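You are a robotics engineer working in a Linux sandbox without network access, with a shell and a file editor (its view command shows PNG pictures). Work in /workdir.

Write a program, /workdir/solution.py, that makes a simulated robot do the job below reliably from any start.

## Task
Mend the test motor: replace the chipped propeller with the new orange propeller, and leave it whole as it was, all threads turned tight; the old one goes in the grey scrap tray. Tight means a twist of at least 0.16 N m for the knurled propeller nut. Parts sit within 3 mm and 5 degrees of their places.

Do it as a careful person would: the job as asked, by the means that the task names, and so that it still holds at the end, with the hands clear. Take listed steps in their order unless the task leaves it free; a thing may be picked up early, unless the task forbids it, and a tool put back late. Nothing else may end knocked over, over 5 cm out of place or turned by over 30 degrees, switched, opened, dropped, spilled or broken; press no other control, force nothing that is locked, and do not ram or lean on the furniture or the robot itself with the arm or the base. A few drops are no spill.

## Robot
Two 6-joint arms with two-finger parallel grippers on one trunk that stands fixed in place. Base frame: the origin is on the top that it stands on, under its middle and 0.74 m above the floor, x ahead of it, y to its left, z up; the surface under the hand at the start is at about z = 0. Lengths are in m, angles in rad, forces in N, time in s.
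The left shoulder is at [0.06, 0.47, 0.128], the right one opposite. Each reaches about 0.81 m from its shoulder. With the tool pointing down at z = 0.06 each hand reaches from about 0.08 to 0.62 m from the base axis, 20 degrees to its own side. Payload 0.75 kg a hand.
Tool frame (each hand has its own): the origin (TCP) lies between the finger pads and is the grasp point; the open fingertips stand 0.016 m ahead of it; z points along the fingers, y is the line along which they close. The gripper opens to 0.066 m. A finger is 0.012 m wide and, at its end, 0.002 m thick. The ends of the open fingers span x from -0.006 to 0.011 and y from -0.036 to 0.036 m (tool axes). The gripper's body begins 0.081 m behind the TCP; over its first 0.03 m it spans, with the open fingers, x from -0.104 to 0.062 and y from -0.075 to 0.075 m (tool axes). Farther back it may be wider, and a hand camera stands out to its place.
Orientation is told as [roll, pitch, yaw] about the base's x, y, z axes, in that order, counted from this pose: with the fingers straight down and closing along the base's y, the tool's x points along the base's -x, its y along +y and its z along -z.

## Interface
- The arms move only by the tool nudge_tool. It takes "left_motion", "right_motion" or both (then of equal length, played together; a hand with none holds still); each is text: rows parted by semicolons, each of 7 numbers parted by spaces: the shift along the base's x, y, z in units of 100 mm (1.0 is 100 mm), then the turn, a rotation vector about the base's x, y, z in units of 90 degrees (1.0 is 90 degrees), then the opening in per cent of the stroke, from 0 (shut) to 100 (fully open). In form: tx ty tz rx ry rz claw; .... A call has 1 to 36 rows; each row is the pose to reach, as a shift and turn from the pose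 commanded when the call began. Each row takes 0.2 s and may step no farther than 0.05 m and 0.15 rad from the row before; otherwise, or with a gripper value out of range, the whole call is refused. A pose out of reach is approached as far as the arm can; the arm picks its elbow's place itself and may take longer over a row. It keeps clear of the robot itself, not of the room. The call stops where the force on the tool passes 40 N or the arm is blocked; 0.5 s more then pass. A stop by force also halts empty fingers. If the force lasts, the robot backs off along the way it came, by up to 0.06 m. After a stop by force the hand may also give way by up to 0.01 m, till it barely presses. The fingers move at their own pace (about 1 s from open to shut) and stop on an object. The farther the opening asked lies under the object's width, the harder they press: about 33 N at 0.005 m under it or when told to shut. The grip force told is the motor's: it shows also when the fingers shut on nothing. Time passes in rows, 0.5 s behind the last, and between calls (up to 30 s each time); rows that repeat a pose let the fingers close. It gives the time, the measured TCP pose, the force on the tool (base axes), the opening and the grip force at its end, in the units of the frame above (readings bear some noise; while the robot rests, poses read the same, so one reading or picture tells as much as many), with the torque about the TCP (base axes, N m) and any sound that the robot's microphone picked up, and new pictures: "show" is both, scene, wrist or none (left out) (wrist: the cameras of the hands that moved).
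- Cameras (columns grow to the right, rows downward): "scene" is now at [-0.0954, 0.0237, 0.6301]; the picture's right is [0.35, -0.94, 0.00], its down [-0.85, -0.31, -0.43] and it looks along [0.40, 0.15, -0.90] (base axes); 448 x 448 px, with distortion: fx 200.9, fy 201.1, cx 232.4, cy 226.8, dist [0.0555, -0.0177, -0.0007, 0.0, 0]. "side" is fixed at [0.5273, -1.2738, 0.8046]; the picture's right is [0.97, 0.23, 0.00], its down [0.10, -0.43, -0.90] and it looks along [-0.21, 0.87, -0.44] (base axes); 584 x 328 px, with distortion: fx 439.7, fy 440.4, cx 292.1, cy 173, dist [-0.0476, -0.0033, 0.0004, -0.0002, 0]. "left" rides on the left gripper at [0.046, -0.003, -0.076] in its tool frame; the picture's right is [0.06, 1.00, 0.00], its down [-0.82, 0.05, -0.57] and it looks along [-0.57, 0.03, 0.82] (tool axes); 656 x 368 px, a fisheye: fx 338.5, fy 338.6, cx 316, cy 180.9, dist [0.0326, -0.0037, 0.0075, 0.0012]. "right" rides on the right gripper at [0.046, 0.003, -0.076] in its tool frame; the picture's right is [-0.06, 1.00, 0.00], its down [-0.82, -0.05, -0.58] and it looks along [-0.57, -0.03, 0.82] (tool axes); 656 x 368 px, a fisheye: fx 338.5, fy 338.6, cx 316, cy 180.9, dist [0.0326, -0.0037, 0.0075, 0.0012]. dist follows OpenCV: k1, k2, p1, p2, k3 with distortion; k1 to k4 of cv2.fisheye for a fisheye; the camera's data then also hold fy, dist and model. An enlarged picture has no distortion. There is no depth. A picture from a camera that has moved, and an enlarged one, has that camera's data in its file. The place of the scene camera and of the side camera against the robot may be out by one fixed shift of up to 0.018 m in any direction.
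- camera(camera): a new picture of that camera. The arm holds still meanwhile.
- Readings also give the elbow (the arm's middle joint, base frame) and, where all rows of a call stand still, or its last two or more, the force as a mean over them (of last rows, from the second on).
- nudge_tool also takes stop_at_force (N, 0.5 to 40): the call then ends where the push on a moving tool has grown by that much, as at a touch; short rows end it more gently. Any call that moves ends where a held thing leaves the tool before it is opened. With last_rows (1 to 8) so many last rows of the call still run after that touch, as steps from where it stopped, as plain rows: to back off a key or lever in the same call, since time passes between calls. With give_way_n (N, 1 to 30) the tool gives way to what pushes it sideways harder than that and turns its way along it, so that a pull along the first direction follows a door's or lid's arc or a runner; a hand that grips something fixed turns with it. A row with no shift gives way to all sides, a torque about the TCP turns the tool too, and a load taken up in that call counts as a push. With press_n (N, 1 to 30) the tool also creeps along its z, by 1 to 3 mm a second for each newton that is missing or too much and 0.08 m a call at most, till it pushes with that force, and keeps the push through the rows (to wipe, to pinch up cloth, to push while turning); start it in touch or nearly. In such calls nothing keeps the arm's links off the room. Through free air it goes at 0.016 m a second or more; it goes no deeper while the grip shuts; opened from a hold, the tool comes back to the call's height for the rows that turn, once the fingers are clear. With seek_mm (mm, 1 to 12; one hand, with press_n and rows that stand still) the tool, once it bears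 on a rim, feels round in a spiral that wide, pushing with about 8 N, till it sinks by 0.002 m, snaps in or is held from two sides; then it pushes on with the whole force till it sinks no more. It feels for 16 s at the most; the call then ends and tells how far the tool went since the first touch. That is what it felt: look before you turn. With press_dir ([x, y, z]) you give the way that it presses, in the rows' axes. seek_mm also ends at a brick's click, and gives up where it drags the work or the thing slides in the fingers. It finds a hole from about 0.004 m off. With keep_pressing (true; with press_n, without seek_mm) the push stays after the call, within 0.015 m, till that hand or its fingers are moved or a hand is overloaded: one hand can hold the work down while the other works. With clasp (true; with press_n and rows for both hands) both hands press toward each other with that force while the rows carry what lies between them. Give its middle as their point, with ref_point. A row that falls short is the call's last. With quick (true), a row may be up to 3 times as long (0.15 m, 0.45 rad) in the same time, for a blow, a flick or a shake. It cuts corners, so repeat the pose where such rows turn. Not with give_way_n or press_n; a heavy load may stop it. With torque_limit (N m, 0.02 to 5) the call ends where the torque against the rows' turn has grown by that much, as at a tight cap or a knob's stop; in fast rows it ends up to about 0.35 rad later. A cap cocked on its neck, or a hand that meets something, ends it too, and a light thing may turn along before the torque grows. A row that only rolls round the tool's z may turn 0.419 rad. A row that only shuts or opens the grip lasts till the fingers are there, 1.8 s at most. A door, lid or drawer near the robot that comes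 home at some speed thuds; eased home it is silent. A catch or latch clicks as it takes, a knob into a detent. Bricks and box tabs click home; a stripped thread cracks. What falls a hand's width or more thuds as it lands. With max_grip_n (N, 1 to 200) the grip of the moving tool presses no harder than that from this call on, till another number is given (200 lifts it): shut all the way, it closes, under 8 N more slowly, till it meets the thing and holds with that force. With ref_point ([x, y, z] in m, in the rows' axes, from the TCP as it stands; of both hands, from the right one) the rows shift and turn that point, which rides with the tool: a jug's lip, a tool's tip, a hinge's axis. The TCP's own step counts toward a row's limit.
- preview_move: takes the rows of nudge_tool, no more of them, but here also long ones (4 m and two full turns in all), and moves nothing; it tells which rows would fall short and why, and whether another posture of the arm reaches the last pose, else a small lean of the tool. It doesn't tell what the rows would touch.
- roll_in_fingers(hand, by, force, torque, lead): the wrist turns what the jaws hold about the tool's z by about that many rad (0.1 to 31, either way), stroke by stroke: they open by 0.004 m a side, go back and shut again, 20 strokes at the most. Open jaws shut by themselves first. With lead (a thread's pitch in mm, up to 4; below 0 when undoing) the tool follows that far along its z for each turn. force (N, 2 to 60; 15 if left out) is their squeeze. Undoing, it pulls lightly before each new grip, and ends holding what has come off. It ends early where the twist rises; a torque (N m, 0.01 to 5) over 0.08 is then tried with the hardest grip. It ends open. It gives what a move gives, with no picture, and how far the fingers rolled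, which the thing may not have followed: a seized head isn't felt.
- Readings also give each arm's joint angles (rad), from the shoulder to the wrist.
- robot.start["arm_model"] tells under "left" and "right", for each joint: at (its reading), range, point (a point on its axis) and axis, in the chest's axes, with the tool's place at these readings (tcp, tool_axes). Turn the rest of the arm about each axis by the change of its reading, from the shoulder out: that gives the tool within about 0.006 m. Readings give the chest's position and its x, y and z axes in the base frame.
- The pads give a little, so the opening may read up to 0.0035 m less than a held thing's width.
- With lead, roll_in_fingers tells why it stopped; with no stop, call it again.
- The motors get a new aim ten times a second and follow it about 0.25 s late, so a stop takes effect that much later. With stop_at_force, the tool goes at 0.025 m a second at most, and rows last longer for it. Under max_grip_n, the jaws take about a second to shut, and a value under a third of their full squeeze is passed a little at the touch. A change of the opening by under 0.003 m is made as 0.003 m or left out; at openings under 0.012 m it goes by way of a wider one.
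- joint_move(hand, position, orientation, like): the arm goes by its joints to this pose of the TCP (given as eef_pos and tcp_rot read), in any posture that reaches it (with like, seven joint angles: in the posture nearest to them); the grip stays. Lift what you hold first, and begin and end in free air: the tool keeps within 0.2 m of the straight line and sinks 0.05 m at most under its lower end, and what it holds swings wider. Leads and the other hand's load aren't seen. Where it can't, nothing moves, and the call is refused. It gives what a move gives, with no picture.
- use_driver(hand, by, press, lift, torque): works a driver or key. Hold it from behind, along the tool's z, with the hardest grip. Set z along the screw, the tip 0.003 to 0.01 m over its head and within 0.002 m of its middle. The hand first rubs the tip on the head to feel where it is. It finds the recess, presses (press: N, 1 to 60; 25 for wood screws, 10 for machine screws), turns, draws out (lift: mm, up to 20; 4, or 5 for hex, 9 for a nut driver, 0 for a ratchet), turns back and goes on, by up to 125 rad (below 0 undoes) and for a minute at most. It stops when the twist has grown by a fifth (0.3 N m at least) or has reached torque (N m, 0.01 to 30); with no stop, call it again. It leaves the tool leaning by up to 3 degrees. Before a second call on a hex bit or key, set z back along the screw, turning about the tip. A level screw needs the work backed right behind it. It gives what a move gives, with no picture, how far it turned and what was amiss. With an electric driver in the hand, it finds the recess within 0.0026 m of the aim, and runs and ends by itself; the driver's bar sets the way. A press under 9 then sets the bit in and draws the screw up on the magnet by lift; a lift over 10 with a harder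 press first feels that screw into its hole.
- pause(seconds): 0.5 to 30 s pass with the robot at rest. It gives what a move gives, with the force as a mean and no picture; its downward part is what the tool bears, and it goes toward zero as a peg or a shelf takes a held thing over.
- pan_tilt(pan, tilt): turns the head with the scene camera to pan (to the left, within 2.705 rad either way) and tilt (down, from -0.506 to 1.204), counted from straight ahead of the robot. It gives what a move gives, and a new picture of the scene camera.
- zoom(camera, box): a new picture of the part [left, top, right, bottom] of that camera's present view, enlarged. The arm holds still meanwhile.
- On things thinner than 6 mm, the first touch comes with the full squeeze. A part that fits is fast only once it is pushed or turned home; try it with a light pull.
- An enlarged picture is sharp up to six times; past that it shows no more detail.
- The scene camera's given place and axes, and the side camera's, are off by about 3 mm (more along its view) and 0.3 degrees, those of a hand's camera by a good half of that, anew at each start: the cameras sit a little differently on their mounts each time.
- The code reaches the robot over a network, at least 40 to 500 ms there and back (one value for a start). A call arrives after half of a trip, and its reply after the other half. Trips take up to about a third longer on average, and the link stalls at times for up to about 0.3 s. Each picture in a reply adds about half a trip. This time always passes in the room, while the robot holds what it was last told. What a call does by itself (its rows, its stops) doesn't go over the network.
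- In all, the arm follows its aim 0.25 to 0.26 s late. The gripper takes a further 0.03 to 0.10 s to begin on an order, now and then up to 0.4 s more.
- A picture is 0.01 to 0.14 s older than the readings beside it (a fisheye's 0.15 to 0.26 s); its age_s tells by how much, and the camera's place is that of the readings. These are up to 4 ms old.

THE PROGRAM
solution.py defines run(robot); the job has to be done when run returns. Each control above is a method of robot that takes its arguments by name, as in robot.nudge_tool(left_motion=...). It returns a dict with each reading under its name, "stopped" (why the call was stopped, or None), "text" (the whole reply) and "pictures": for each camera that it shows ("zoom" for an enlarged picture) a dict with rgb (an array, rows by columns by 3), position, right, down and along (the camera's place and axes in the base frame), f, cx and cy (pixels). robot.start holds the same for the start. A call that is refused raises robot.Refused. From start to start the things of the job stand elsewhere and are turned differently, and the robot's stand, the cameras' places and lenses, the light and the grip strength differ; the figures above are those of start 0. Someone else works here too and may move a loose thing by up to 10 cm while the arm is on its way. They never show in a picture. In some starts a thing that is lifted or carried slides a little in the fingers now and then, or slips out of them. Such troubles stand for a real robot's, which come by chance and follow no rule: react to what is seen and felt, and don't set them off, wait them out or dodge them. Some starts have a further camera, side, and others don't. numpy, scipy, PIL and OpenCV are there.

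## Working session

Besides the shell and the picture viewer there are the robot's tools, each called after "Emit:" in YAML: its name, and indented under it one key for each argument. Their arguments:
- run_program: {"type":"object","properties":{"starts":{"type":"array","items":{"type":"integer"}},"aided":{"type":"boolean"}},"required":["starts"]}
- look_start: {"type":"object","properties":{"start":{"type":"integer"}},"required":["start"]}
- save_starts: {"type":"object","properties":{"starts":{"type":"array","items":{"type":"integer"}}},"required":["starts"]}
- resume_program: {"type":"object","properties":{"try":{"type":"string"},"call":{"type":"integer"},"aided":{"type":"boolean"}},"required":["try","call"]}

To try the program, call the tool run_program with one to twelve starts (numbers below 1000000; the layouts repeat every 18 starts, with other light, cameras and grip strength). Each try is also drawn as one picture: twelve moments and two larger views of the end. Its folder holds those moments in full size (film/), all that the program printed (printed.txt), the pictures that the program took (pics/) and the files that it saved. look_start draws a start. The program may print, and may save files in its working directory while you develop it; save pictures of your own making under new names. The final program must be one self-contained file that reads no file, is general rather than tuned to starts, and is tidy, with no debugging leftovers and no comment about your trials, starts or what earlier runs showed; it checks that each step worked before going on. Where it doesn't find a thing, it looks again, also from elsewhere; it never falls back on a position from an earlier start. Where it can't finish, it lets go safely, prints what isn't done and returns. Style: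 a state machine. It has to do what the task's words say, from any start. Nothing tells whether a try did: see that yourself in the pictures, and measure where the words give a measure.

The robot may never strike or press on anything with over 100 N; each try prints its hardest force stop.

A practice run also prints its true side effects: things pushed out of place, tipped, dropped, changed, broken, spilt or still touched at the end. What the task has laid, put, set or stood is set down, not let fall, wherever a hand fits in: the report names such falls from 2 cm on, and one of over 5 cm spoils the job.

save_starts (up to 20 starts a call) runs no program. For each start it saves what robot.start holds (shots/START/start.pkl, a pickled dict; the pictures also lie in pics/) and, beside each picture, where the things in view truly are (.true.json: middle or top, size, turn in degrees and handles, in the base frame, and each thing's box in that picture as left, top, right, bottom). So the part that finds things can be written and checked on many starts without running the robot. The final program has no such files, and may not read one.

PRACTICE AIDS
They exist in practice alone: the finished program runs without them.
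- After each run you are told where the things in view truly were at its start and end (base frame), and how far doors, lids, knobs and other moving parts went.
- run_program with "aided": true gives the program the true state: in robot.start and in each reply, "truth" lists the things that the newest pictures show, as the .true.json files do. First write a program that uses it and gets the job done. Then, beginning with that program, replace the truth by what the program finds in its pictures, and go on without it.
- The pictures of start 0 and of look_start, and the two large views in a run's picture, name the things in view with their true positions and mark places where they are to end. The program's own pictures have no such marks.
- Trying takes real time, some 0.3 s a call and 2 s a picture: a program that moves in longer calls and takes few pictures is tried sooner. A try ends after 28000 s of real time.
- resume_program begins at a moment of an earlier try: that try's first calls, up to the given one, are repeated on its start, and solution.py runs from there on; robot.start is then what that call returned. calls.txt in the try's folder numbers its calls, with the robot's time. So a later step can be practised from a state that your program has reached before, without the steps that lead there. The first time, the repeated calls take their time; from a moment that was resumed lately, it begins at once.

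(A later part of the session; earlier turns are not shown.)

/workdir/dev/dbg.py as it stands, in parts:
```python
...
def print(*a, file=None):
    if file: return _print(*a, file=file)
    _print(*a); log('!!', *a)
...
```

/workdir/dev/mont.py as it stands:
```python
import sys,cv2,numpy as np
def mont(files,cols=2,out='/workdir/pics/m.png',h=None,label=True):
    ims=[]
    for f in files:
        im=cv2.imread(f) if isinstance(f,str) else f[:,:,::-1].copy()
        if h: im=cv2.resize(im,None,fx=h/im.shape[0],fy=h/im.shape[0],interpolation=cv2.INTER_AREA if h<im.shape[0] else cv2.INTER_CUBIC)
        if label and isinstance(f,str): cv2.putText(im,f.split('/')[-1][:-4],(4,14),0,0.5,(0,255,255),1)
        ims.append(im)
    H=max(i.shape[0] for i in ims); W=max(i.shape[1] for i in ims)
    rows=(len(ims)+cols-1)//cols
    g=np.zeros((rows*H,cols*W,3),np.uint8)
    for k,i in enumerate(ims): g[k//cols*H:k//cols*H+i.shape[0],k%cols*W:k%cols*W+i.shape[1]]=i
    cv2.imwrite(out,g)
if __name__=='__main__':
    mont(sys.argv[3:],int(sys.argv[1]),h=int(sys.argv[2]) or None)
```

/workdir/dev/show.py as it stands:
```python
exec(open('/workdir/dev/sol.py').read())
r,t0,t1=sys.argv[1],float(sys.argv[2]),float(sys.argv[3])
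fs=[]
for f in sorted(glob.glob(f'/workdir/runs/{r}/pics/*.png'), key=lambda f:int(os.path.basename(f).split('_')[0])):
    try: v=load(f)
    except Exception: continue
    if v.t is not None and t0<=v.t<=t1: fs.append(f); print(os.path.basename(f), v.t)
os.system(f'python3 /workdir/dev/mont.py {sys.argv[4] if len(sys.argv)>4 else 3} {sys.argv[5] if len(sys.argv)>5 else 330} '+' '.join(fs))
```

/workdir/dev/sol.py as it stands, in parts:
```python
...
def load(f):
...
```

Emit:
run_program:
  starts: [200,201,202,203,204,205,206,207,208,209,210,211]

```text
start 200: the program ran to its end; ended at 811 s after 588 calls; force stops 0; side effects: none; picture: runs/049_start200/film.png
truly, at the start (base frame, m): motor test stand middle [0.376, 0.106, 0.061], turned -44.0 degrees; orange propeller middle [0.288, 0.234, 0.006], turned 177.0 degrees; white spinner cone middle [0.376, 0.106, 0.115], turned -44.0 degrees; chipped propeller middle [0.369, 0.113, 0.083], turned -44.0 degrees; scrap top [0.215, -0.078, 0.004], turned -105.0 degrees; grey scrap tray middle [0.215, -0.078, 0.011], turned -105.0 degrees; yellow supply lead middle [0.266, -0.2, 0.003]; yellow plug middle [0.305, -0.24, 0.006], turned -90.0 degrees; leaflet middle [0.593, 0.125, 0.133], turned -91.0 degrees; white plug middle [0.325, -0.293, 0.006], turned -90.0 degrees; white lead middle [0.229, -0.345, 0.002]
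truly, at the end (base frame, m): motor test stand middle [0.374, 0.107, 0.061], turned -44.0 degrees; orange propeller middle [0.374, 0.106, 0.083], turned -45.0 degrees; white spinner cone middle [0.374, 0.107, 0.115], turned -42.0 degrees; chipped propeller middle [0.223, -0.082, 0.01], turned 166.0 degrees; scrap top [0.215, -0.078, 0.004], turned -105.0 degrees; red plug middle [0.328, -0.443, 0.006], turned -90.0 degrees; white plug middle [0.325, -0.397, 0.006], turned -90.0 degrees; white lead middle [0.229, -0.345, 0.002]; white plug middle [0.325, -0.293, 0.006], turned -90.0 degrees; purple hard-case pack middle [0.422, -0.575, 0.028], turned -90.0 degrees; yellow plug middle [0.305, -0.24, 0.006], turned -90.0 degrees; yellow supply lead middle [0.266, -0.2, 0.003]; grey scrap tray middle [0.215, -0.078, 0.011], turned -105.0 degrees
The motor is mended.

start 201: the program ran to its end; ended at 679 s after 561 calls; force stops 0; side effects: none; picture: runs/049_start201/film.png
truly, at the start (base frame, m): motor test stand middle [0.255, 0.153, 0.061], turned -86.0 degrees; orange propeller middle [0.361, 0.317, 0.006], turned 153.0 degrees; white spinner cone middle [0.255, 0.153, 0.115], turned -86.0 degrees; chipped propeller middle [0.254, 0.163, 0.083], turned -86.0 degrees; scrap top [0.226, -0.038, 0.004], turned -87.0 degrees; white plug middle [0.324, -0.447, 0.006], turned -90.0 degrees; red plug middle [0.328, -0.493, 0.006], turned -90.0 degrees; purple hard-case pack middle [0.422, -0.625, 0.028], turned -90.0 degrees; white plug middle [0.324, -0.343, 0.006], turned -90.0 degrees; white lead middle [0.229, -0.395, 0.002]; yellow plug middle [0.305, -0.29, 0.006], turned -90.0 degrees; yellow supply lead middle [0.266, -0.251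, 0.003]
truly, at the end (base frame, m): motor test stand middle [0.255, 0.153, 0.061], turned -86.0 degrees; orange propeller middle [0.254, 0.153, 0.083], turned -86.0 degrees; white spinner cone middle [0.255, 0.153, 0.115], turned -76.0 degrees; chipped propeller middle [0.236, -0.039, 0.01], turned -173.0 degrees; scrap top [0.226, -0.038, 0.004], turned -87.0 degrees; white plug middle [0.324, -0.447, 0.006], turned -90.0 degrees; red plug middle [0.328, -0.493, 0.006], turned -90.0 degrees; purple hard-case pack middle [0.422, -0.625, 0.028], turned -90.0 degrees; white plug middle [0.324, -0.343, 0.006], turned -90.0 degrees; white lead middle [0.229, -0.395, 0.002]; yellow plug middle [0.305, -0.29, 0.006], turned -90.0 degrees; yellow supply lead middle [0.266, -0.251, 0.003]
The motor is mended.

start 202: the program ran to its end; ended at 1240 s after 637 calls; force stops 0; side effects: none; picture: runs/049_start202/film.png
truly, at the start (base frame, m): motor test stand middle [0.431, 0.086, 0.061], turned -88.0 degrees; orange propeller middle [0.457, 0.284, 0.006], turned -99.0 degrees; white spinner cone middle [0.431, 0.086, 0.115], turned -88.0 degrees; chipped propeller middle [0.431, 0.096, 0.083], turned -88.0 degrees; scrap top [0.287, -0.06, 0.004], turned -97.0 degrees; grey scrap tray middle [0.287, -0.06, 0.011], turned -97.0 degrees; yellow supply lead middle [0.316, -0.251, 0.003]; yellow plug middle [0.355, -0.29, 0.006], turned -90.0 degrees; leaflet middle [0.636, -0.004, 0.133], turned -87.0 degrees; white plug middle [0.374, -0.343, 0.006], turned -90.0 degrees; white lead middle [0.279, -0.395, 0.002]
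truly, at the end (base frame, m): motor test stand middle [0.431, 0.087, 0.061], turned -88.0 degrees; orange propeller middle [0.527, 0.348, 0.006], turned -98.0 degrees; thick washer middle [0.273, 0.061, 0.004], turned -123.0 degrees; knurled propeller nut middle [0.356, 0.229, 0.007], turned 50.0 degrees; white spinner cone middle [0.29, 0.162, 0.024], turned -112.0 degrees; chipped propeller middle [0.297, -0.065, 0.01], turned 174.0 degrees; scrap top [0.287, -0.06, 0.004], turned -97.0 degrees; white lead middle [0.279, -0.395, 0.002]; white plug middle [0.374, -0.447, 0.006], turned -90.0 degrees; red plug middle [0.378, -0.493, 0.006], turned -90.0 degrees; white plug middle [0.374, -0.343, 0.006], turned -90.0 degrees; yellow plug middle [0.355, -0.29, 0.006], turned -90.0 degrees; yellow supply lead middle [0.316, -0.251, 0.003]; purple hard-case pack middle [0.472, -0.625, 0.028], turned -90.0 degrees
PICK_UP (new propeller): it is not where it was
While looking for the new propeller: the hand cannot get at that place
SEARCH (new propeller): it cannot be found
While looking for the new propeller: the hand cannot get at that place
SEARCH (new propeller): it cannot be found
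While looking for the new propeller: the hand cannot get at that place
SEARCH (new propeller): it cannot be found
While looking for the new propeller: the hand cannot get at that place
SEARCH (new propeller): it cannot be found
While looking for the new propeller: the hand cannot get at that place
SEARCH (new propeller): it cannot be found
While looking for the new propeller: the hand cannot get at that place
SEARCH (new propeller): it cannot be found
While looking for the new propeller: the hand cannot get at that place
SEARCH (new propeller): it cannot be found
While looking for the new propeller: the hand cannot get at that place
SEARCH (new propeller): it cannot be found
While looking for the new propeller: the hand cannot get at that place
SEARCH (new propeller): it cannot be found
While looking for the new propeller: the hand cannot get at that place
SEARCH (new propeller): it cannot be found
Not done: the new propeller is not on the motor; the washer is not on the motor; the nut is not on the motor; the spinner is not on the motor; the nut is not tight; the spinner has not snapped home.

start 203: the program ran to its end; ended at 837 s after 604 calls; force stops 0; side effects: none; picture: runs/049_start203/film.png
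truly, at the start (base frame, m): motor test stand middle [0.388, 0.048, 0.061], turned -82.0 degrees; orange propeller middle [0.255, 0.214, 0.006], turned 178.0 degrees; white spinner cone middle [0.388, 0.048, 0.115], turned -82.0 degrees; chipped propeller middle [0.386, 0.058, 0.083], turned -82.0 degrees; scrap top [0.194, -0.119, 0.004], turned -84.0 degrees; grey scrap tray middle [0.194, -0.119, 0.011], turned -84.0 degrees; yellow supply lead middle [0.266, -0.25, 0.003]; leaflet middle [0.597, 0.072, 0.133], turned -92.0 degrees; yellow plug middle [0.305, -0.29, 0.006], turned -90.0 degrees; white plug middle [0.325, -0.343, 0.006], turned -90.0 degrees; white lead middle [0.229, -0.395, 0.002]
truly, at the end (base frame, m): motor test stand middle [0.386, 0.05, 0.061], turned -82.0 degrees; orange propeller middle [0.385, 0.05, 0.083], turned -83.0 degrees; white spinner cone middle [0.386, 0.05, 0.115], turned -84.0 degrees; chipped propeller middle [0.204, -0.121, 0.01], turned -173.0 degrees; scrap top [0.194, -0.119, 0.004], turned -84.0 degrees; white plug middle [0.325, -0.447, 0.006], turned -90.0 degrees; white lead middle [0.229, -0.395, 0.002]; red plug middle [0.328, -0.493, 0.006], turned -90.0 degrees; white plug middle [0.325, -0.343, 0.006], turned -90.0 degrees; yellow plug middle [0.305, -0.29, 0.006], turned -90.0 degrees; yellow supply lead middle [0.266, -0.25, 0.003]; purple hard-case pack middle [0.422, -0.625, 0.028], turned -90.0 degrees; grey scrap tray middle [0.194, -0.119, 0.011], turned -84.0 degrees
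The motor is mended.

start 204: the program ran to its end; ended at 704 s after 575 calls; force stops 0; side effects: none; picture: runs/049_start204/film.png
truly, at the start (base frame, m): motor test stand middle [0.289, 0.057, 0.061], turned -107.0 degrees; orange propeller middle [0.254, 0.212, 0.006], turned 178.0 degrees; white spinner cone middle [0.289, 0.057, 0.115], turned -107.0 degrees; chipped propeller middle [0.292, 0.067, 0.083], turned -107.0 degrees; scrap top [0.272, -0.092, 0.004], turned -94.0 degrees; grey scrap tray middle [0.272, -0.092, 0.011], turned -94.0 degrees; yellow supply lead middle [0.316, -0.25, 0.003]; yellow plug middle [0.355, -0.29, 0.006], turned -90.0 degrees; leaflet middle [0.629, 0.175, 0.133], turned -85.0 degrees; white plug middle [0.375, -0.343, 0.006], turned -90.0 degrees; white lead middle [0.279, -0.395, 0.002]
truly, at the end (base frame, m): motor test stand middle [0.286, 0.063, 0.061], turned -109.0 degrees; orange propeller middle [0.286, 0.063, 0.083], turned -109.0 degrees; white spinner cone middle [0.286, 0.063, 0.115], turned -114.0 degrees; chipped propeller middle [0.281, -0.096, 0.01], turned 177.0 degrees; scrap top [0.272, -0.092, 0.004], turned -94.0 degrees; white lead middle [0.279, -0.395, 0.002]; white plug middle [0.375, -0.447, 0.006], turned -90.0 degrees; red plug middle [0.378, -0.493, 0.006], turned -90.0 degrees; white plug middle [0.375, -0.343, 0.006], turned -90.0 degrees; yellow plug middle [0.355, -0.29, 0.006], turned -90.0 degrees; yellow supply lead middle [0.316, -0.25, 0.003]; purple hard-case pack middle [0.472, -0.625, 0.028], turned -90.0 degrees; grey scrap tray middle [0.272, -0.092, 0.011], turned -94.0 degrees
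PICK_UP (nut): it is not where it was
The motor is mended.

start 205: the program ran to its end; ended at 2964 s after 1813 calls; force stops 0; side effects: none; picture: runs/049_start205/film.png
truly, at the start (base frame, m): motor test stand middle [0.315, 0.146, 0.061], turned -25.0 degrees; orange propeller middle [0.296, 0.281, 0.006], turned -6.0 degrees; white spinner cone middle [0.315, 0.146, 0.115], turned -25.0 degrees; chipped propeller middle [0.306, 0.151, 0.083], turned -25.0 degrees; scrap top [0.201, -0.063, 0.004], turned -83.0 degrees; purple hard-case pack middle [0.422, -0.575, 0.028], turned -90.0 degrees; red plug middle [0.328, -0.443, 0.006], turned -90.0 degrees; white plug middle [0.324, -0.397, 0.006], turned -90.0 degrees; white plug middle [0.324, -0.293, 0.006], turned -90.0 degrees; white lead middle [0.229, -0.345, 0.002]; yellow plug middle [0.305, -0.24, 0.006], turned -90.0 degrees; yellow supply lead middle [0.266, -0.201, 0.003]; leaflet middle [0.561, 0.04, 0.133], turned -88.0 degrees
truly, at the end (base frame, m): motor test stand middle [0.316, 0.146, 0.061], turned -25.0 degrees; orange propeller middle [0.317, 0.146, 0.083], turned -124.0 degrees; thick washer middle [0.317, 0.146, 0.093], turned -117.0 degrees; knurled propeller nut middle [0.317, 0.146, 0.104], turned -140.0 degrees; white spinner cone middle [0.344, 0.352, 0.024], turned 72.0 degrees; chipped propeller middle [0.212, -0.065, 0.01], turned -174.0 degrees; scrap top [0.201, -0.063, 0.004], turned -83.0 degrees; purple hard-case pack middle [0.422, -0.575, 0.028], turned -90.0 degrees; red plug middle [0.328, -0.443, 0.006], turned -90.0 degrees; white plug middle [0.324, -0.397, 0.006], turned -90.0 degrees; white plug middle [0.324, -0.293,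 0.006], turned -90.0 degrees; white lead middle [0.229, -0.345, 0.002]; yellow plug middle [0.305, -0.24, 0.006], turned -90.0 degrees; yellow supply lead middle [0.266, -0.201, 0.003]
PICK_UP (nut): a move was stopped (stopped in row 7 (left hand): the held thing left the tool; the commanded pose is now the measured one)
PICK_UP (nut): it is not where it was
SCREW_ON (nut): the nut does not come tight
SCREW_ON (nut): the nut does not come tight
SCREW_ON (nut): the nut does not come tight
SCREW_ON (nut): the nut does not come tight
SCREW_ON (nut): the nut does not come tight
SCREW_ON (nut): the nut does not come tight
SCREW_ON (nut): the nut does not come tight
SCREW_ON (nut): the nut does not come tight
SCREW_ON (nut): the nut does not come tight
SCREW_ON (nut): the nut does not come tight
Not done: the spinner is not on the motor; the nut is not tight; the spinner has not snapped home.

start 206: the program ran to its end; ended at 886 s after 585 calls; force stops 0; side effects: none; picture: runs/049_start206/film.png
truly, at the start (base frame, m): motor test stand middle [0.369, 0.073, 0.061], turned -64.0 degrees; orange propeller middle [0.24, 0.244, 0.006], turned -21.0 degrees; white spinner cone middle [0.369, 0.073, 0.115], turned -64.0 degrees; chipped propeller middle [0.365, 0.082, 0.083], turned -64.0 degrees; scrap top [0.245, -0.111, 0.004], turned -83.0 degrees; grey scrap tray middle [0.245, -0.111, 0.011], turned -83.0 degrees; yellow supply lead middle [0.316, -0.25, 0.003]; yellow plug middle [0.355, -0.29, 0.006], turned -90.0 degrees; leaflet middle [0.632, 0.106, 0.133], turned -88.0 degrees; white plug middle [0.375, -0.343, 0.006], turned -90.0 degrees; white lead middle [0.279, -0.395, 0.002]
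truly, at the end (base frame, m): motor test stand middle [0.369, 0.073, 0.061], turned -64.0 degrees; orange propeller middle [0.369, 0.074, 0.083], turned 116.0 degrees; white spinner cone middle [0.369, 0.073, 0.115], turned -20.0 degrees; chipped propeller middle [0.256, -0.116, 0.01], turned -171.0 degrees; scrap top [0.245, -0.111, 0.004], turned -83.0 degrees; white lead middle [0.279, -0.395, 0.002]; white plug middle [0.375, -0.447, 0.006], turned -90.0 degrees; red plug middle [0.378, -0.493, 0.006], turned -90.0 degrees; white plug middle [0.375, -0.343, 0.006], turned -90.0 degrees; yellow plug middle [0.355, -0.29, 0.006], turned -90.0 degrees; yellow supply lead middle [0.316, -0.25, 0.003]; purple hard-case pack middle [0.472, -0.625, 0.028], turned -90.0 degrees; grey scrap tray middle [0.245, -0.111, 0.011], turned -83.0 degrees
PICK_UP (spinner): it is not where it was
The motor is mended.

start 207: the program ran to its end; ended at 718 s after 653 calls; force stops 0; side effects: none; picture: runs/049_start207/film.png
truly, at the start (base frame, m): motor test stand middle [0.444, 0.047, 0.061], turned -98.0 degrees; orange propeller middle [0.198, 0.113, 0.006], turned 167.0 degrees; white spinner cone middle [0.444, 0.047, 0.115], turned -98.0 degrees; chipped propeller middle [0.446, 0.056, 0.083], turned -98.0 degrees; scrap top [0.294, -0.122, 0.004], turned -88.0 degrees; grey scrap tray middle [0.294, -0.122, 0.011], turned -88.0 degrees; yellow supply lead middle [0.316, -0.25, 0.003]; yellow plug middle [0.355, -0.29, 0.006], turned -90.0 degrees; white plug middle [0.375, -0.343, 0.006], turned -90.0 degrees; white lead middle [0.279, -0.395, 0.002]; leaflet middle [0.653, 0.069, 0.133], turned -90.0 degrees; white plug middle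 [0.375, -0.447, 0.006], turned -90.0 degrees; red plug middle [0.378, -0.493, 0.006], turned -90.0 degrees
truly, at the end (base frame, m): motor test stand middle [0.443, 0.046, 0.061], turned -99.0 degrees; orange propeller middle [0.444, 0.046, 0.083], turned -99.0 degrees; white spinner cone middle [0.443, 0.046, 0.115], turned -97.0 degrees; chipped propeller middle [0.305, -0.126, 0.01], turned -171.0 degrees; scrap top [0.293, -0.12, 0.004], turned -88.0 degrees; white lead middle [0.279, -0.395, 0.002]; white plug middle [0.375, -0.447, 0.006], turned -90.0 degrees; red plug middle [0.378, -0.493, 0.006], turned -90.0 degrees; white plug middle [0.375, -0.343, 0.006], turned -90.0 degrees; yellow plug middle [0.355, -0.29, 0.006], turned -90.0 degrees; yellow supply lead middle [0.316, -0.25, 0.003]; purple hard-case pack middle [0.472, -0.625, 0.028], turned -90.0 degrees; grey scrap tray middle [0.293, -0.12, 0.011], turned -88.0 degrees
The motor is mended.

start 208: the program ran to its end; ended at 811 s after 565 calls; force stops 0; side effects: none; picture: runs/049_start208/film.png
truly, at the start (base frame, m): motor test stand middle [0.344, 0.117, 0.061], turned -66.0 degrees; orange propeller middle [0.254, 0.319, 0.006], turned -39.0 degrees; white spinner cone middle [0.344, 0.117, 0.115], turned -66.0 degrees; chipped propeller middle [0.34, 0.126, 0.083], turned -66.0 degrees; scrap top [0.23, -0.069, 0.004], turned -72.0 degrees; grey scrap tray middle [0.23, -0.069, 0.011], turned -72.0 degrees; leaflet middle [0.566, 0.057, 0.133], turned -88.0 degrees; yellow supply lead middle [0.266, -0.25, 0.003]; yellow plug middle [0.305, -0.29, 0.006], turned -90.0 degrees; white plug middle [0.325, -0.343, 0.006], turned -90.0 degrees
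truly, at the end (base frame, m): motor test stand middle [0.344, 0.117, 0.061], turned -66.0 degrees; orange propeller middle [0.344, 0.118, 0.083], turned 114.0 degrees; white spinner cone middle [0.344, 0.117, 0.115], turned -55.0 degrees; chipped propeller middle [0.241, -0.067, 0.01], turned -161.0 degrees; scrap top [0.23, -0.069, 0.004], turned -72.0 degrees; white plug middle [0.325, -0.447, 0.006], turned -90.0 degrees; white lead middle [0.229, -0.395, 0.002]; white plug middle [0.325, -0.343, 0.006], turned -90.0 degrees; red plug middle [0.328, -0.493, 0.006], turned -90.0 degrees; yellow plug middle [0.305, -0.29, 0.006], turned -90.0 degrees; yellow supply lead middle [0.266, -0.25, 0.003]; purple hard-case pack middle [0.422, -0.625, 0.028], turned -90.0 degrees
The motor is mended.

start 209: the program ran to its end; ended at 684 s after 546 calls; force stops 0; side effects: none; picture: runs/049_start209/film.png
truly, at the start (base frame, m): motor test stand middle [0.344, 0.16, 0.061], turned -71.0 degrees; orange propeller middle [0.367, 0.332, 0.006], turned -1.0 degrees; white spinner cone middle [0.344, 0.16, 0.115], turned -71.0 degrees; chipped propeller middle [0.341, 0.169, 0.083], turned -71.0 degrees; scrap top [0.292, 0.012, 0.004], turned -91.0 degrees; purple hard-case pack middle [0.472, -0.525, 0.028], turned -90.0 degrees; red plug middle [0.378, -0.393, 0.006], turned -90.0 degrees; white plug middle [0.374, -0.347, 0.006], turned -90.0 degrees; white lead middle [0.279, -0.295, 0.002]; white plug middle [0.374, -0.243, 0.006], turned -90.0 degrees; leaflet middle [0.623, 0.198, 0.133], turned -91.0 degrees; yellow plug middle [0.355, -0.19, 0.006], turned -90.0 degrees; yellow supply lead middle [0.316, -0.151, 0.003];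 green receiver battery middle [0.358, -0.85, 0.015], turned -6.0 degrees; orange receiver middle [0.258, -0.85, 0.009], turned -170.0 degrees
truly, at the end (base frame, m): motor test stand middle [0.343, 0.161, 0.061], turned -71.0 degrees; orange propeller middle [0.343, 0.161, 0.083], turned 109.0 degrees; white spinner cone middle [0.343, 0.161, 0.115], turned -61.0 degrees; chipped propeller middle [0.303, 0.009, 0.01], turned 178.0 degrees; scrap top [0.292, 0.012, 0.004], turned -91.0 degrees; purple hard-case pack middle [0.472, -0.525, 0.028], turned -90.0 degrees; red plug middle [0.378, -0.393, 0.006], turned -90.0 degrees; white plug middle [0.374, -0.347, 0.006], turned -90.0 degrees; white lead middle [0.279, -0.295, 0.002]; white plug middle [0.374, -0.243, 0.006], turned -90.0 degrees; yellow plug middle [0.355, -0.19, 0.006], turned -90.0 degrees; yellow supply lead middle [0.316, -0.151, 0.003]; green receiver battery middle [0.358, -0.85, 0.015], turned -6.0 degrees; orange receiver middle [0.258, -0.85, 0.009], turned -170.0 degrees
The motor is mended.

start 210: the program ran to its end; ended at 790 s after 581 calls; force stops 0; side effects: none; picture: runs/049_start210/film.png
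truly, at the start (base frame, m): motor test stand middle [0.375, 0.141, 0.061], turned -92.0 degrees; orange propeller middle [0.365, 0.355, 0.006], turned -48.0 degrees; white spinner cone middle [0.375, 0.141, 0.115], turned -92.0 degrees; chipped propeller middle [0.375, 0.151, 0.083], turned -92.0 degrees; scrap top [0.229, -0.085, 0.004], turned -66.0 degrees; white plug middle [0.374, -0.447, 0.006], turned -90.0 degrees; red plug middle [0.378, -0.493, 0.006], turned -90.0 degrees; white plug middle [0.374, -0.343, 0.006], turned -90.0 degrees; white lead middle [0.279, -0.395, 0.002]; purple hard-case pack middle [0.472, -0.625, 0.028], turned -90.0 degrees; yellow plug middle [0.355, -0.29, 0.006], turned -90.0 degrees; yellow supply lead middle [0.316, -0.251, 0.003]
truly, at the end (base frame, m): motor test stand middle [0.375, 0.141, 0.061], turned -92.0 degrees; orange propeller middle [0.375, 0.142, 0.083], turned 89.0 degrees; white spinner cone middle [0.375, 0.141, 0.115], turned -93.0 degrees; chipped propeller middle [0.24, -0.084, 0.01], turned -155.0 degrees; scrap top [0.229, -0.085, 0.004], turned -66.0 degrees; white plug middle [0.374, -0.447, 0.006], turned -90.0 degrees; red plug middle [0.378, -0.493, 0.006], turned -90.0 degrees; white plug middle [0.374, -0.343, 0.006], turned -90.0 degrees; white lead middle [0.279, -0.395, 0.002]; purple hard-case pack middle [0.472, -0.625, 0.028], turned -90.0 degrees; yellow plug middle [0.355, -0.29, 0.006], turned -90.0 degrees; yellow supply lead middle [0.316, -0.251, 0.003]
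The motor is mended.

start 211: the program ran to its end; ended at 717 s after 565 calls; force stops 0; side effects: none; picture: runs/049_start211/film.png
truly, at the start (base frame, m): motor test stand middle [0.326, 0.129, 0.061], turned -97.0 degrees; orange propeller middle [0.274, 0.304, 0.006], turned 30.0 degrees; white spinner cone middle [0.326, 0.129, 0.115], turned -97.0 degrees; chipped propeller middle [0.327, 0.139, 0.083], turned -97.0 degrees; scrap top [0.277, -0.07, 0.004], turned -73.0 degrees; red plug middle [0.378, -0.493, 0.006], turned -90.0 degrees; white plug middle [0.374, -0.447, 0.006], turned -90.0 degrees; white plug middle [0.374, -0.343, 0.006], turned -90.0 degrees; white lead middle [0.279, -0.395, 0.002]; purple hard-case pack middle [0.472, -0.625, 0.028], turned -90.0 degrees; yellow plug middle [0.355, -0.29, 0.006], turned -90.0 degrees; yellow supply lead middle [0.316, -0.251, 0.003]; leaflet middle [0.618, 0.117, 0.133], turned -87.0 degrees
truly, at the end (base frame, m): motor test stand middle [0.326, 0.129, 0.061], turned -97.0 degrees; orange propeller middle [0.325, 0.129, 0.083], turned 82.0 degrees; white spinner cone middle [0.326, 0.129, 0.115], turned -95.0 degrees; chipped propeller middle [0.287, -0.068, 0.01], turned -162.0 degrees; scrap top [0.277, -0.07, 0.004], turned -73.0 degrees; red plug middle [0.378, -0.493, 0.006], turned -90.0 degrees; white plug middle [0.374, -0.447, 0.006], turned -90.0 degrees; white plug middle [0.374, -0.343, 0.006], turned -90.0 degrees; white lead middle [0.279, -0.395, 0.002]; purple hard-case pack middle [0.472, -0.625, 0.028], turned -90.0 degrees; yellow plug middle [0.355, -0.29, 0.006], turned -90.0 degrees; yellow supply lead middle [0.316, -0.251, 0.003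]
The motor is mended.
```

```bash
cd /workdir; grep -n -B12 -A25 "left the tool" runs/049_start205/calls.txt | cut -c1-160 | head -60; ls runs/049_start205/pics | wc -l
```

```text
782
```

View /workdir/runs/049_start202/film.png

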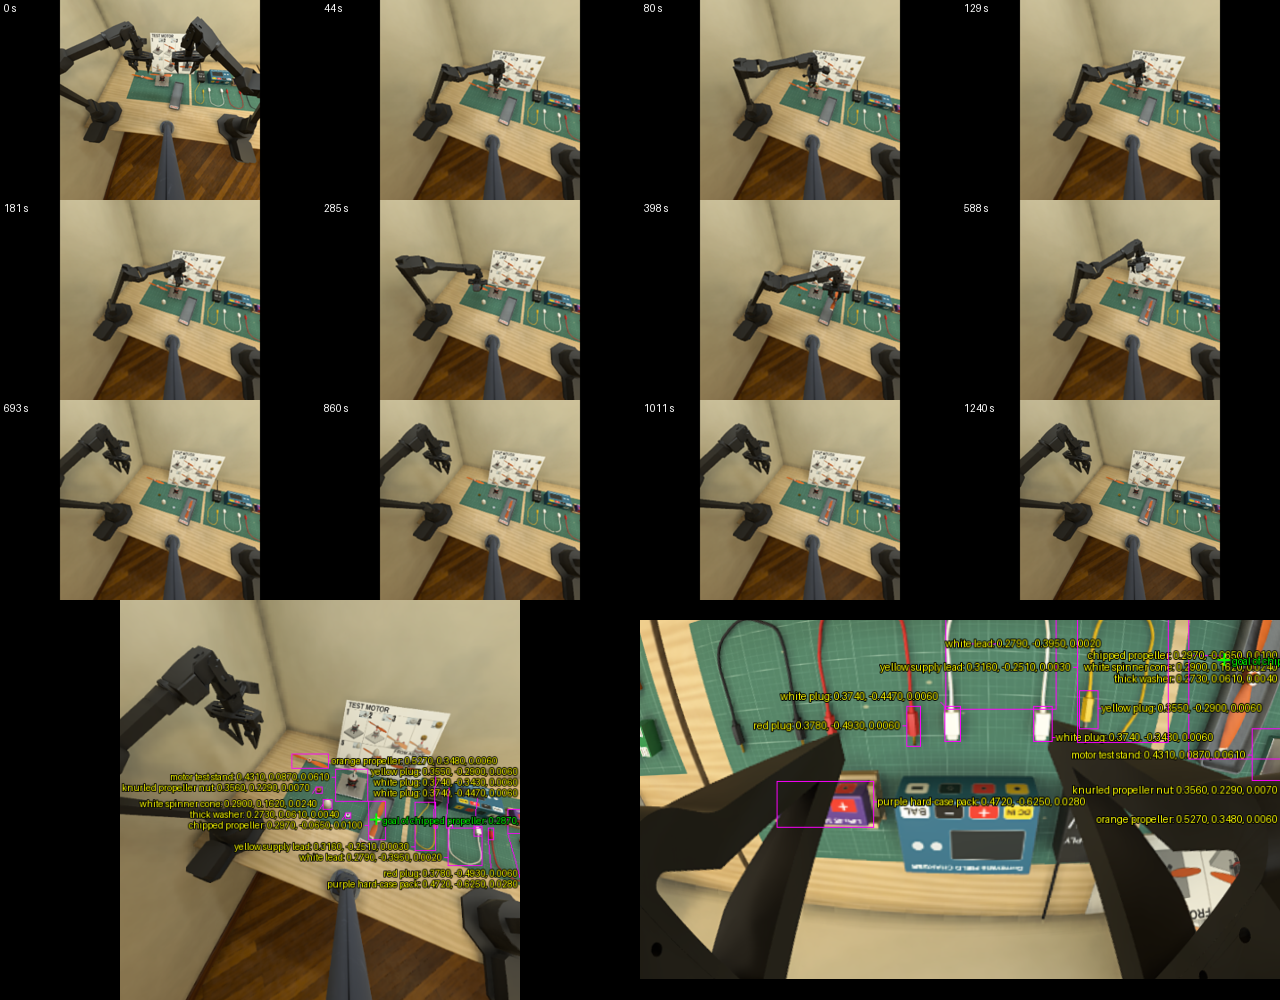

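```bash
cd /workdir; head -3 runs/049_start205/calls.txt; cat dev/sol.py | head -40; python3 - <<'E'
import pickle,numpy as np
s=pickle.load(open('/workdir/shots/0/start.pkl','rb')) if __import__('os').path.exists('/workdir/shots/0/start.pkl') else None
print(np.round(s['arm_model']['left']['range'],2)); print(np.round(s['arm_model']['left']['axis'],2)); print(np.round(s['arm_model']['left']['point'],3))
E
cd dev; python3 show.py 049_start205 440 560 6 200 | tr '\n' ' '
```

```text
1 1.1 s pause
2 1.9 s joint_move
3 2.9 s nudge_tool
import glob,sys,json,pickle
for _f in sorted(glob.glob('/workdir/dev/sol/p*.py')): exec(open(_f).read())
from mont import mont
np.set_printoptions(precision=4, suppress=True, linewidth=200)
import zlib,os
def load(f):
    d=json.load(open(f[:-4]+'.json')); d['rgb']=cv2.imread(f)[:,:,::-1].copy(); v=View(d); v.t=None
    p=os.path.dirname(f)+'/../poses.txt'
    if os.path.exists(p):
        c=str(zlib.crc32(v.rgb.tobytes()))
        for l in open(p):
            w=l.split()
            if w[0]==c: x=np.array(w[1:],float); v.t,v.place,v.axes=x[0],x[1:4],x[4:].reshape(3,3)
    return v
[[-3.05  3.05]
 [-1.82  1.22]
 [ 0.    0.  ]
 [ 0.03  3.11]
 [-3.05  3.05]
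 [-1.83  2.2 ]
 [-3.05  3.05]]
[[ 0.    0.   -1.  ]
 [ 0.6   0.8   0.  ]
 [ 0.    0.    0.  ]
 [ 0.6   0.8   0.  ]
 [-0.79  0.59 -0.16]
 [ 0.6   0.8  -0.  ]
 [ 0.01 -0.    1.  ]]
[[ 0.06   0.47  -0.048]
 [ 0.06   0.47   0.   ]
 [ 0.06   0.47   0.   ]
 [ 0.068  0.464  0.306]
 [ 0.226  0.346  0.338]
 [ 0.305  0.287  0.354]
 [ 0.304  0.287  0.249]]Traceback (most recent call last):
  File "/workdir/dev/mont.py", line 15, in <module>
    mont(sys.argv[3:],int(sys.argv[1]),h=int(sys.argv[2]) or None)
    ~~~~^^^^^^^^^^^^^^^^^^^^^^^^^^^^^^^^^^^^^^^^^^^^^^^^^^^^^^^^^^
  File "/workdir/dev/mont.py", line 9, in mont
    H=max(i.shape[0] for i in ims); W=max(i.shape[1] for i in ims)
ValueError: max() iterable argument is empty
```

View /workdir/pics/m.png

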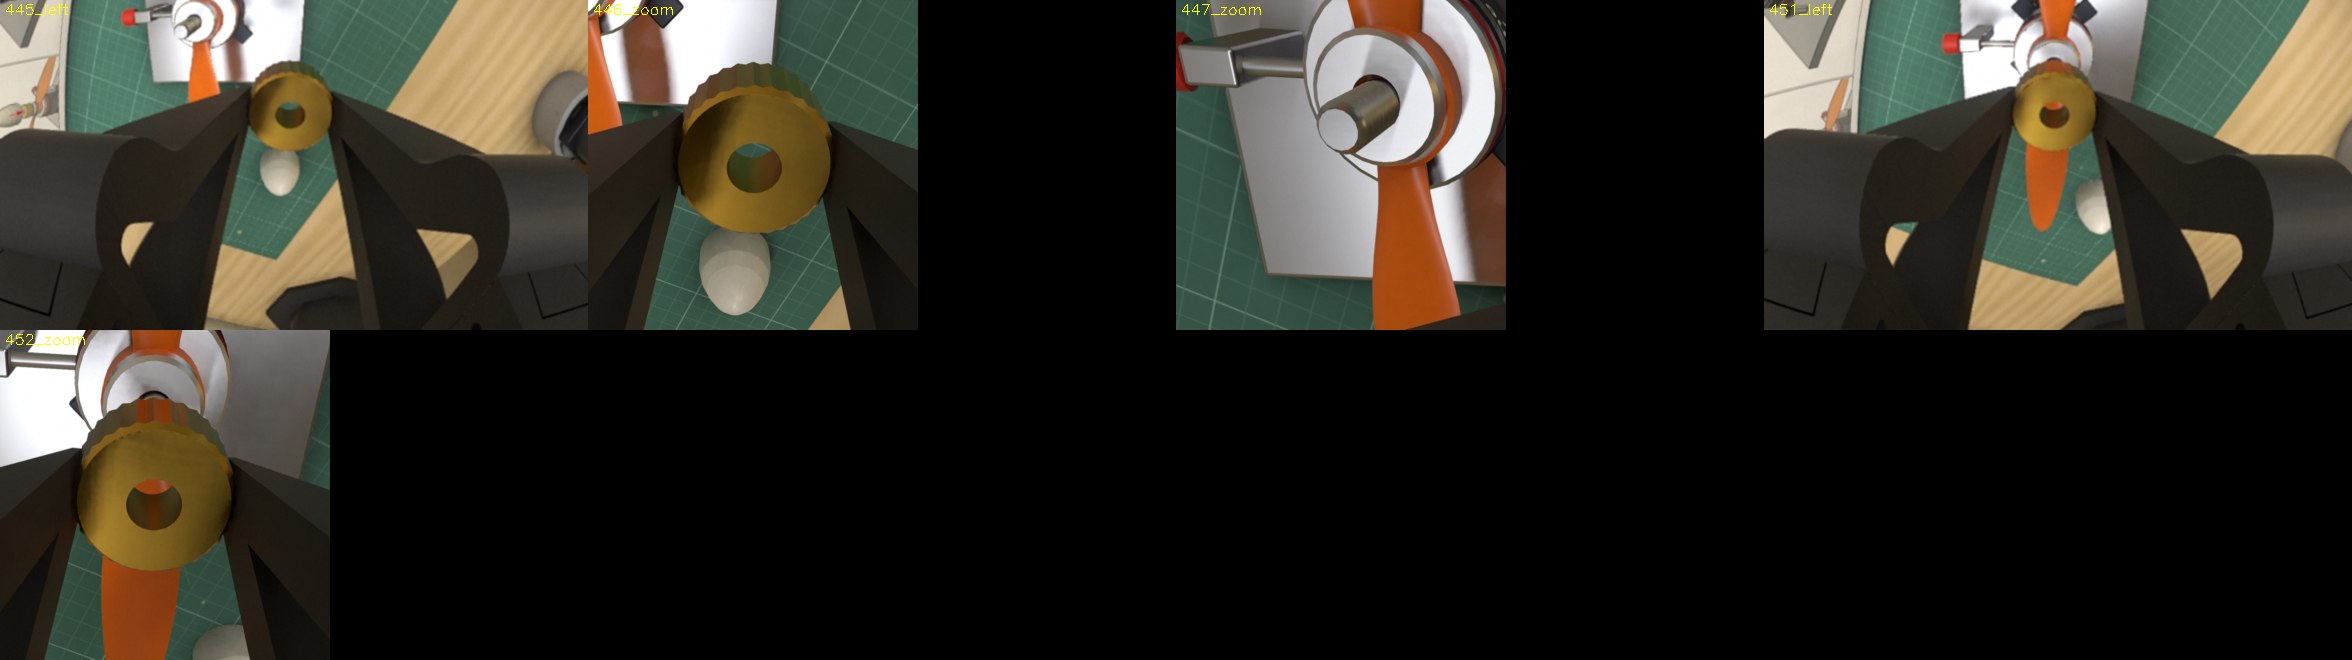

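```bash
cd /workdir/runs/049_start205; awk '$2>440 && $2<600' calls.txt | grep -v "nudge\|pause" | awk '{printf "%s:%s:%s ", $1,$2,$4}'; echo; ls pics | sort -n | awk -F_ '$1>395 && $1<500' | tr '\n' ' '; python3 /workdir/dev/mont.py 7 200 $(ls pics | grep png | sort -n | awk -F_ '$1>385 && $1<490 {print "pics/"$0}')
```

```text
373:444.0:camera 374:444.2:zoom 383:453.9:joint_move 388:464.2:zoom 394:475.3:camera 399:480.4:camera 402:484.2:camera 403:484.5:zoom 409:492.6:camera 410:493.1:zoom 414:502.1:zoom 419:512.3:camera 424:518.0:camera 427:521.8:camera 428:522.1:zoom 440:535.7:camera 441:536.2:zoom 442:536.3:zoom 446:539.9:camera 447:540.2:zoom 459:549.3:camera 460:549.6:zoom 481:567.5:camera 482:567.8:zoom 489:583.7:camera 490:584.0:zoom 495:587.5:camera 496:587.8:zoom 
405_left.json 405_left.png 406_zoom.json 406_zoom.png 411_left.json 411_left.png 414_left.json 414_left.png 415_zoom.json 415_zoom.png 430_zoom.json 430_zoom.png 436_left.json 436_left.png 442_left.json 442_left.png 445_left.json 445_left.png 446_zoom.json 446_zoom.png 452_left.json 452_left.png 453_zoom.json 453_zoom.png 457_zoom.json 457_zoom.png 463_left.json 463_left.png 468_left.json 468_left.png 471_left.json 471_left.png 472_zoom.json 472_zoom.png 485_left.json 485_left.png 486_zoom.json 486_zoom.png 487_zoom.json 487_zoom.png 491_left.json 491_left.png 492_zoom.json 492_zoom.png 
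```

View /workdir/pics/m.png

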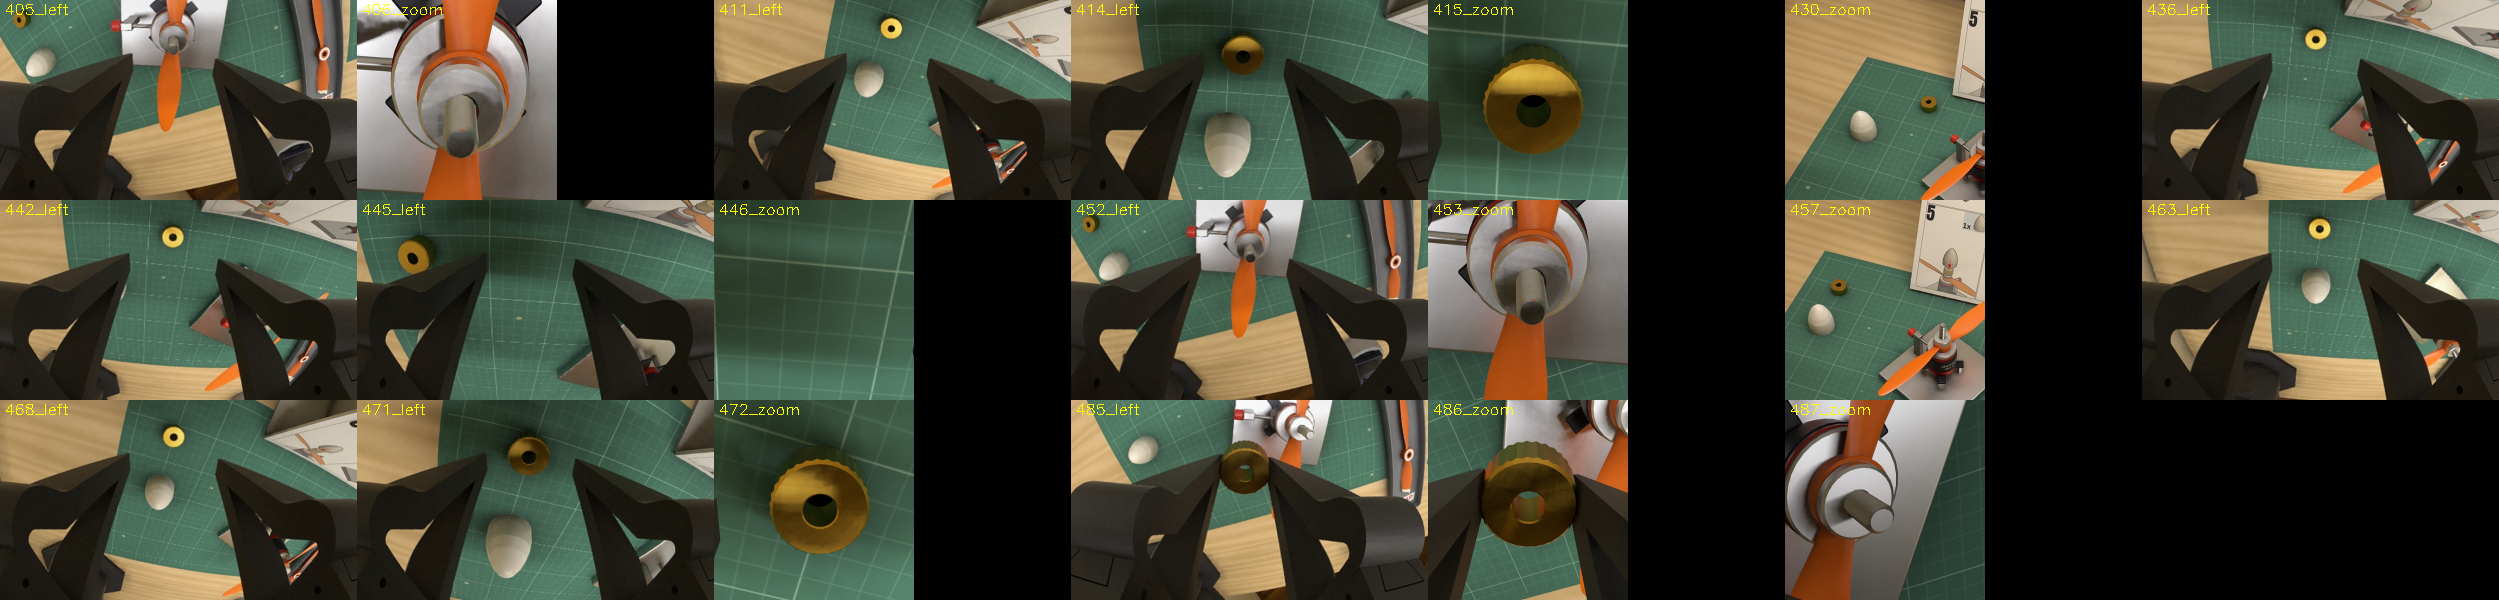

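```bash
cd /workdir/runs; python3 /workdir/dev/mont.py 4 500 049_start205/pics/415_zoom.png 049_start205/pics/472_zoom.png 049_start205/pics/486_zoom.png 048_start123/pics/440_zoom.png; python3 -c "
import json;print(json.load(open('049_start205/pics/415_zoom.json')))"; python3 -c "
import cv2;print(cv2.imread('049_start205/pics/415_zoom.png').shape)"
```

```text
{'position': [0.4617, 0.3584, 0.1176], 'right': [0.1495, -0.9847, 0.0891], 'down': [-0.8063, -0.0692, 0.5875], 'along': [-0.5723, -0.1596, -0.8043], 'f': 1399.7, 'cx': 341.9, 'cy': 684.6, 'age_s': 0.181}
(656, 656, 3)
```

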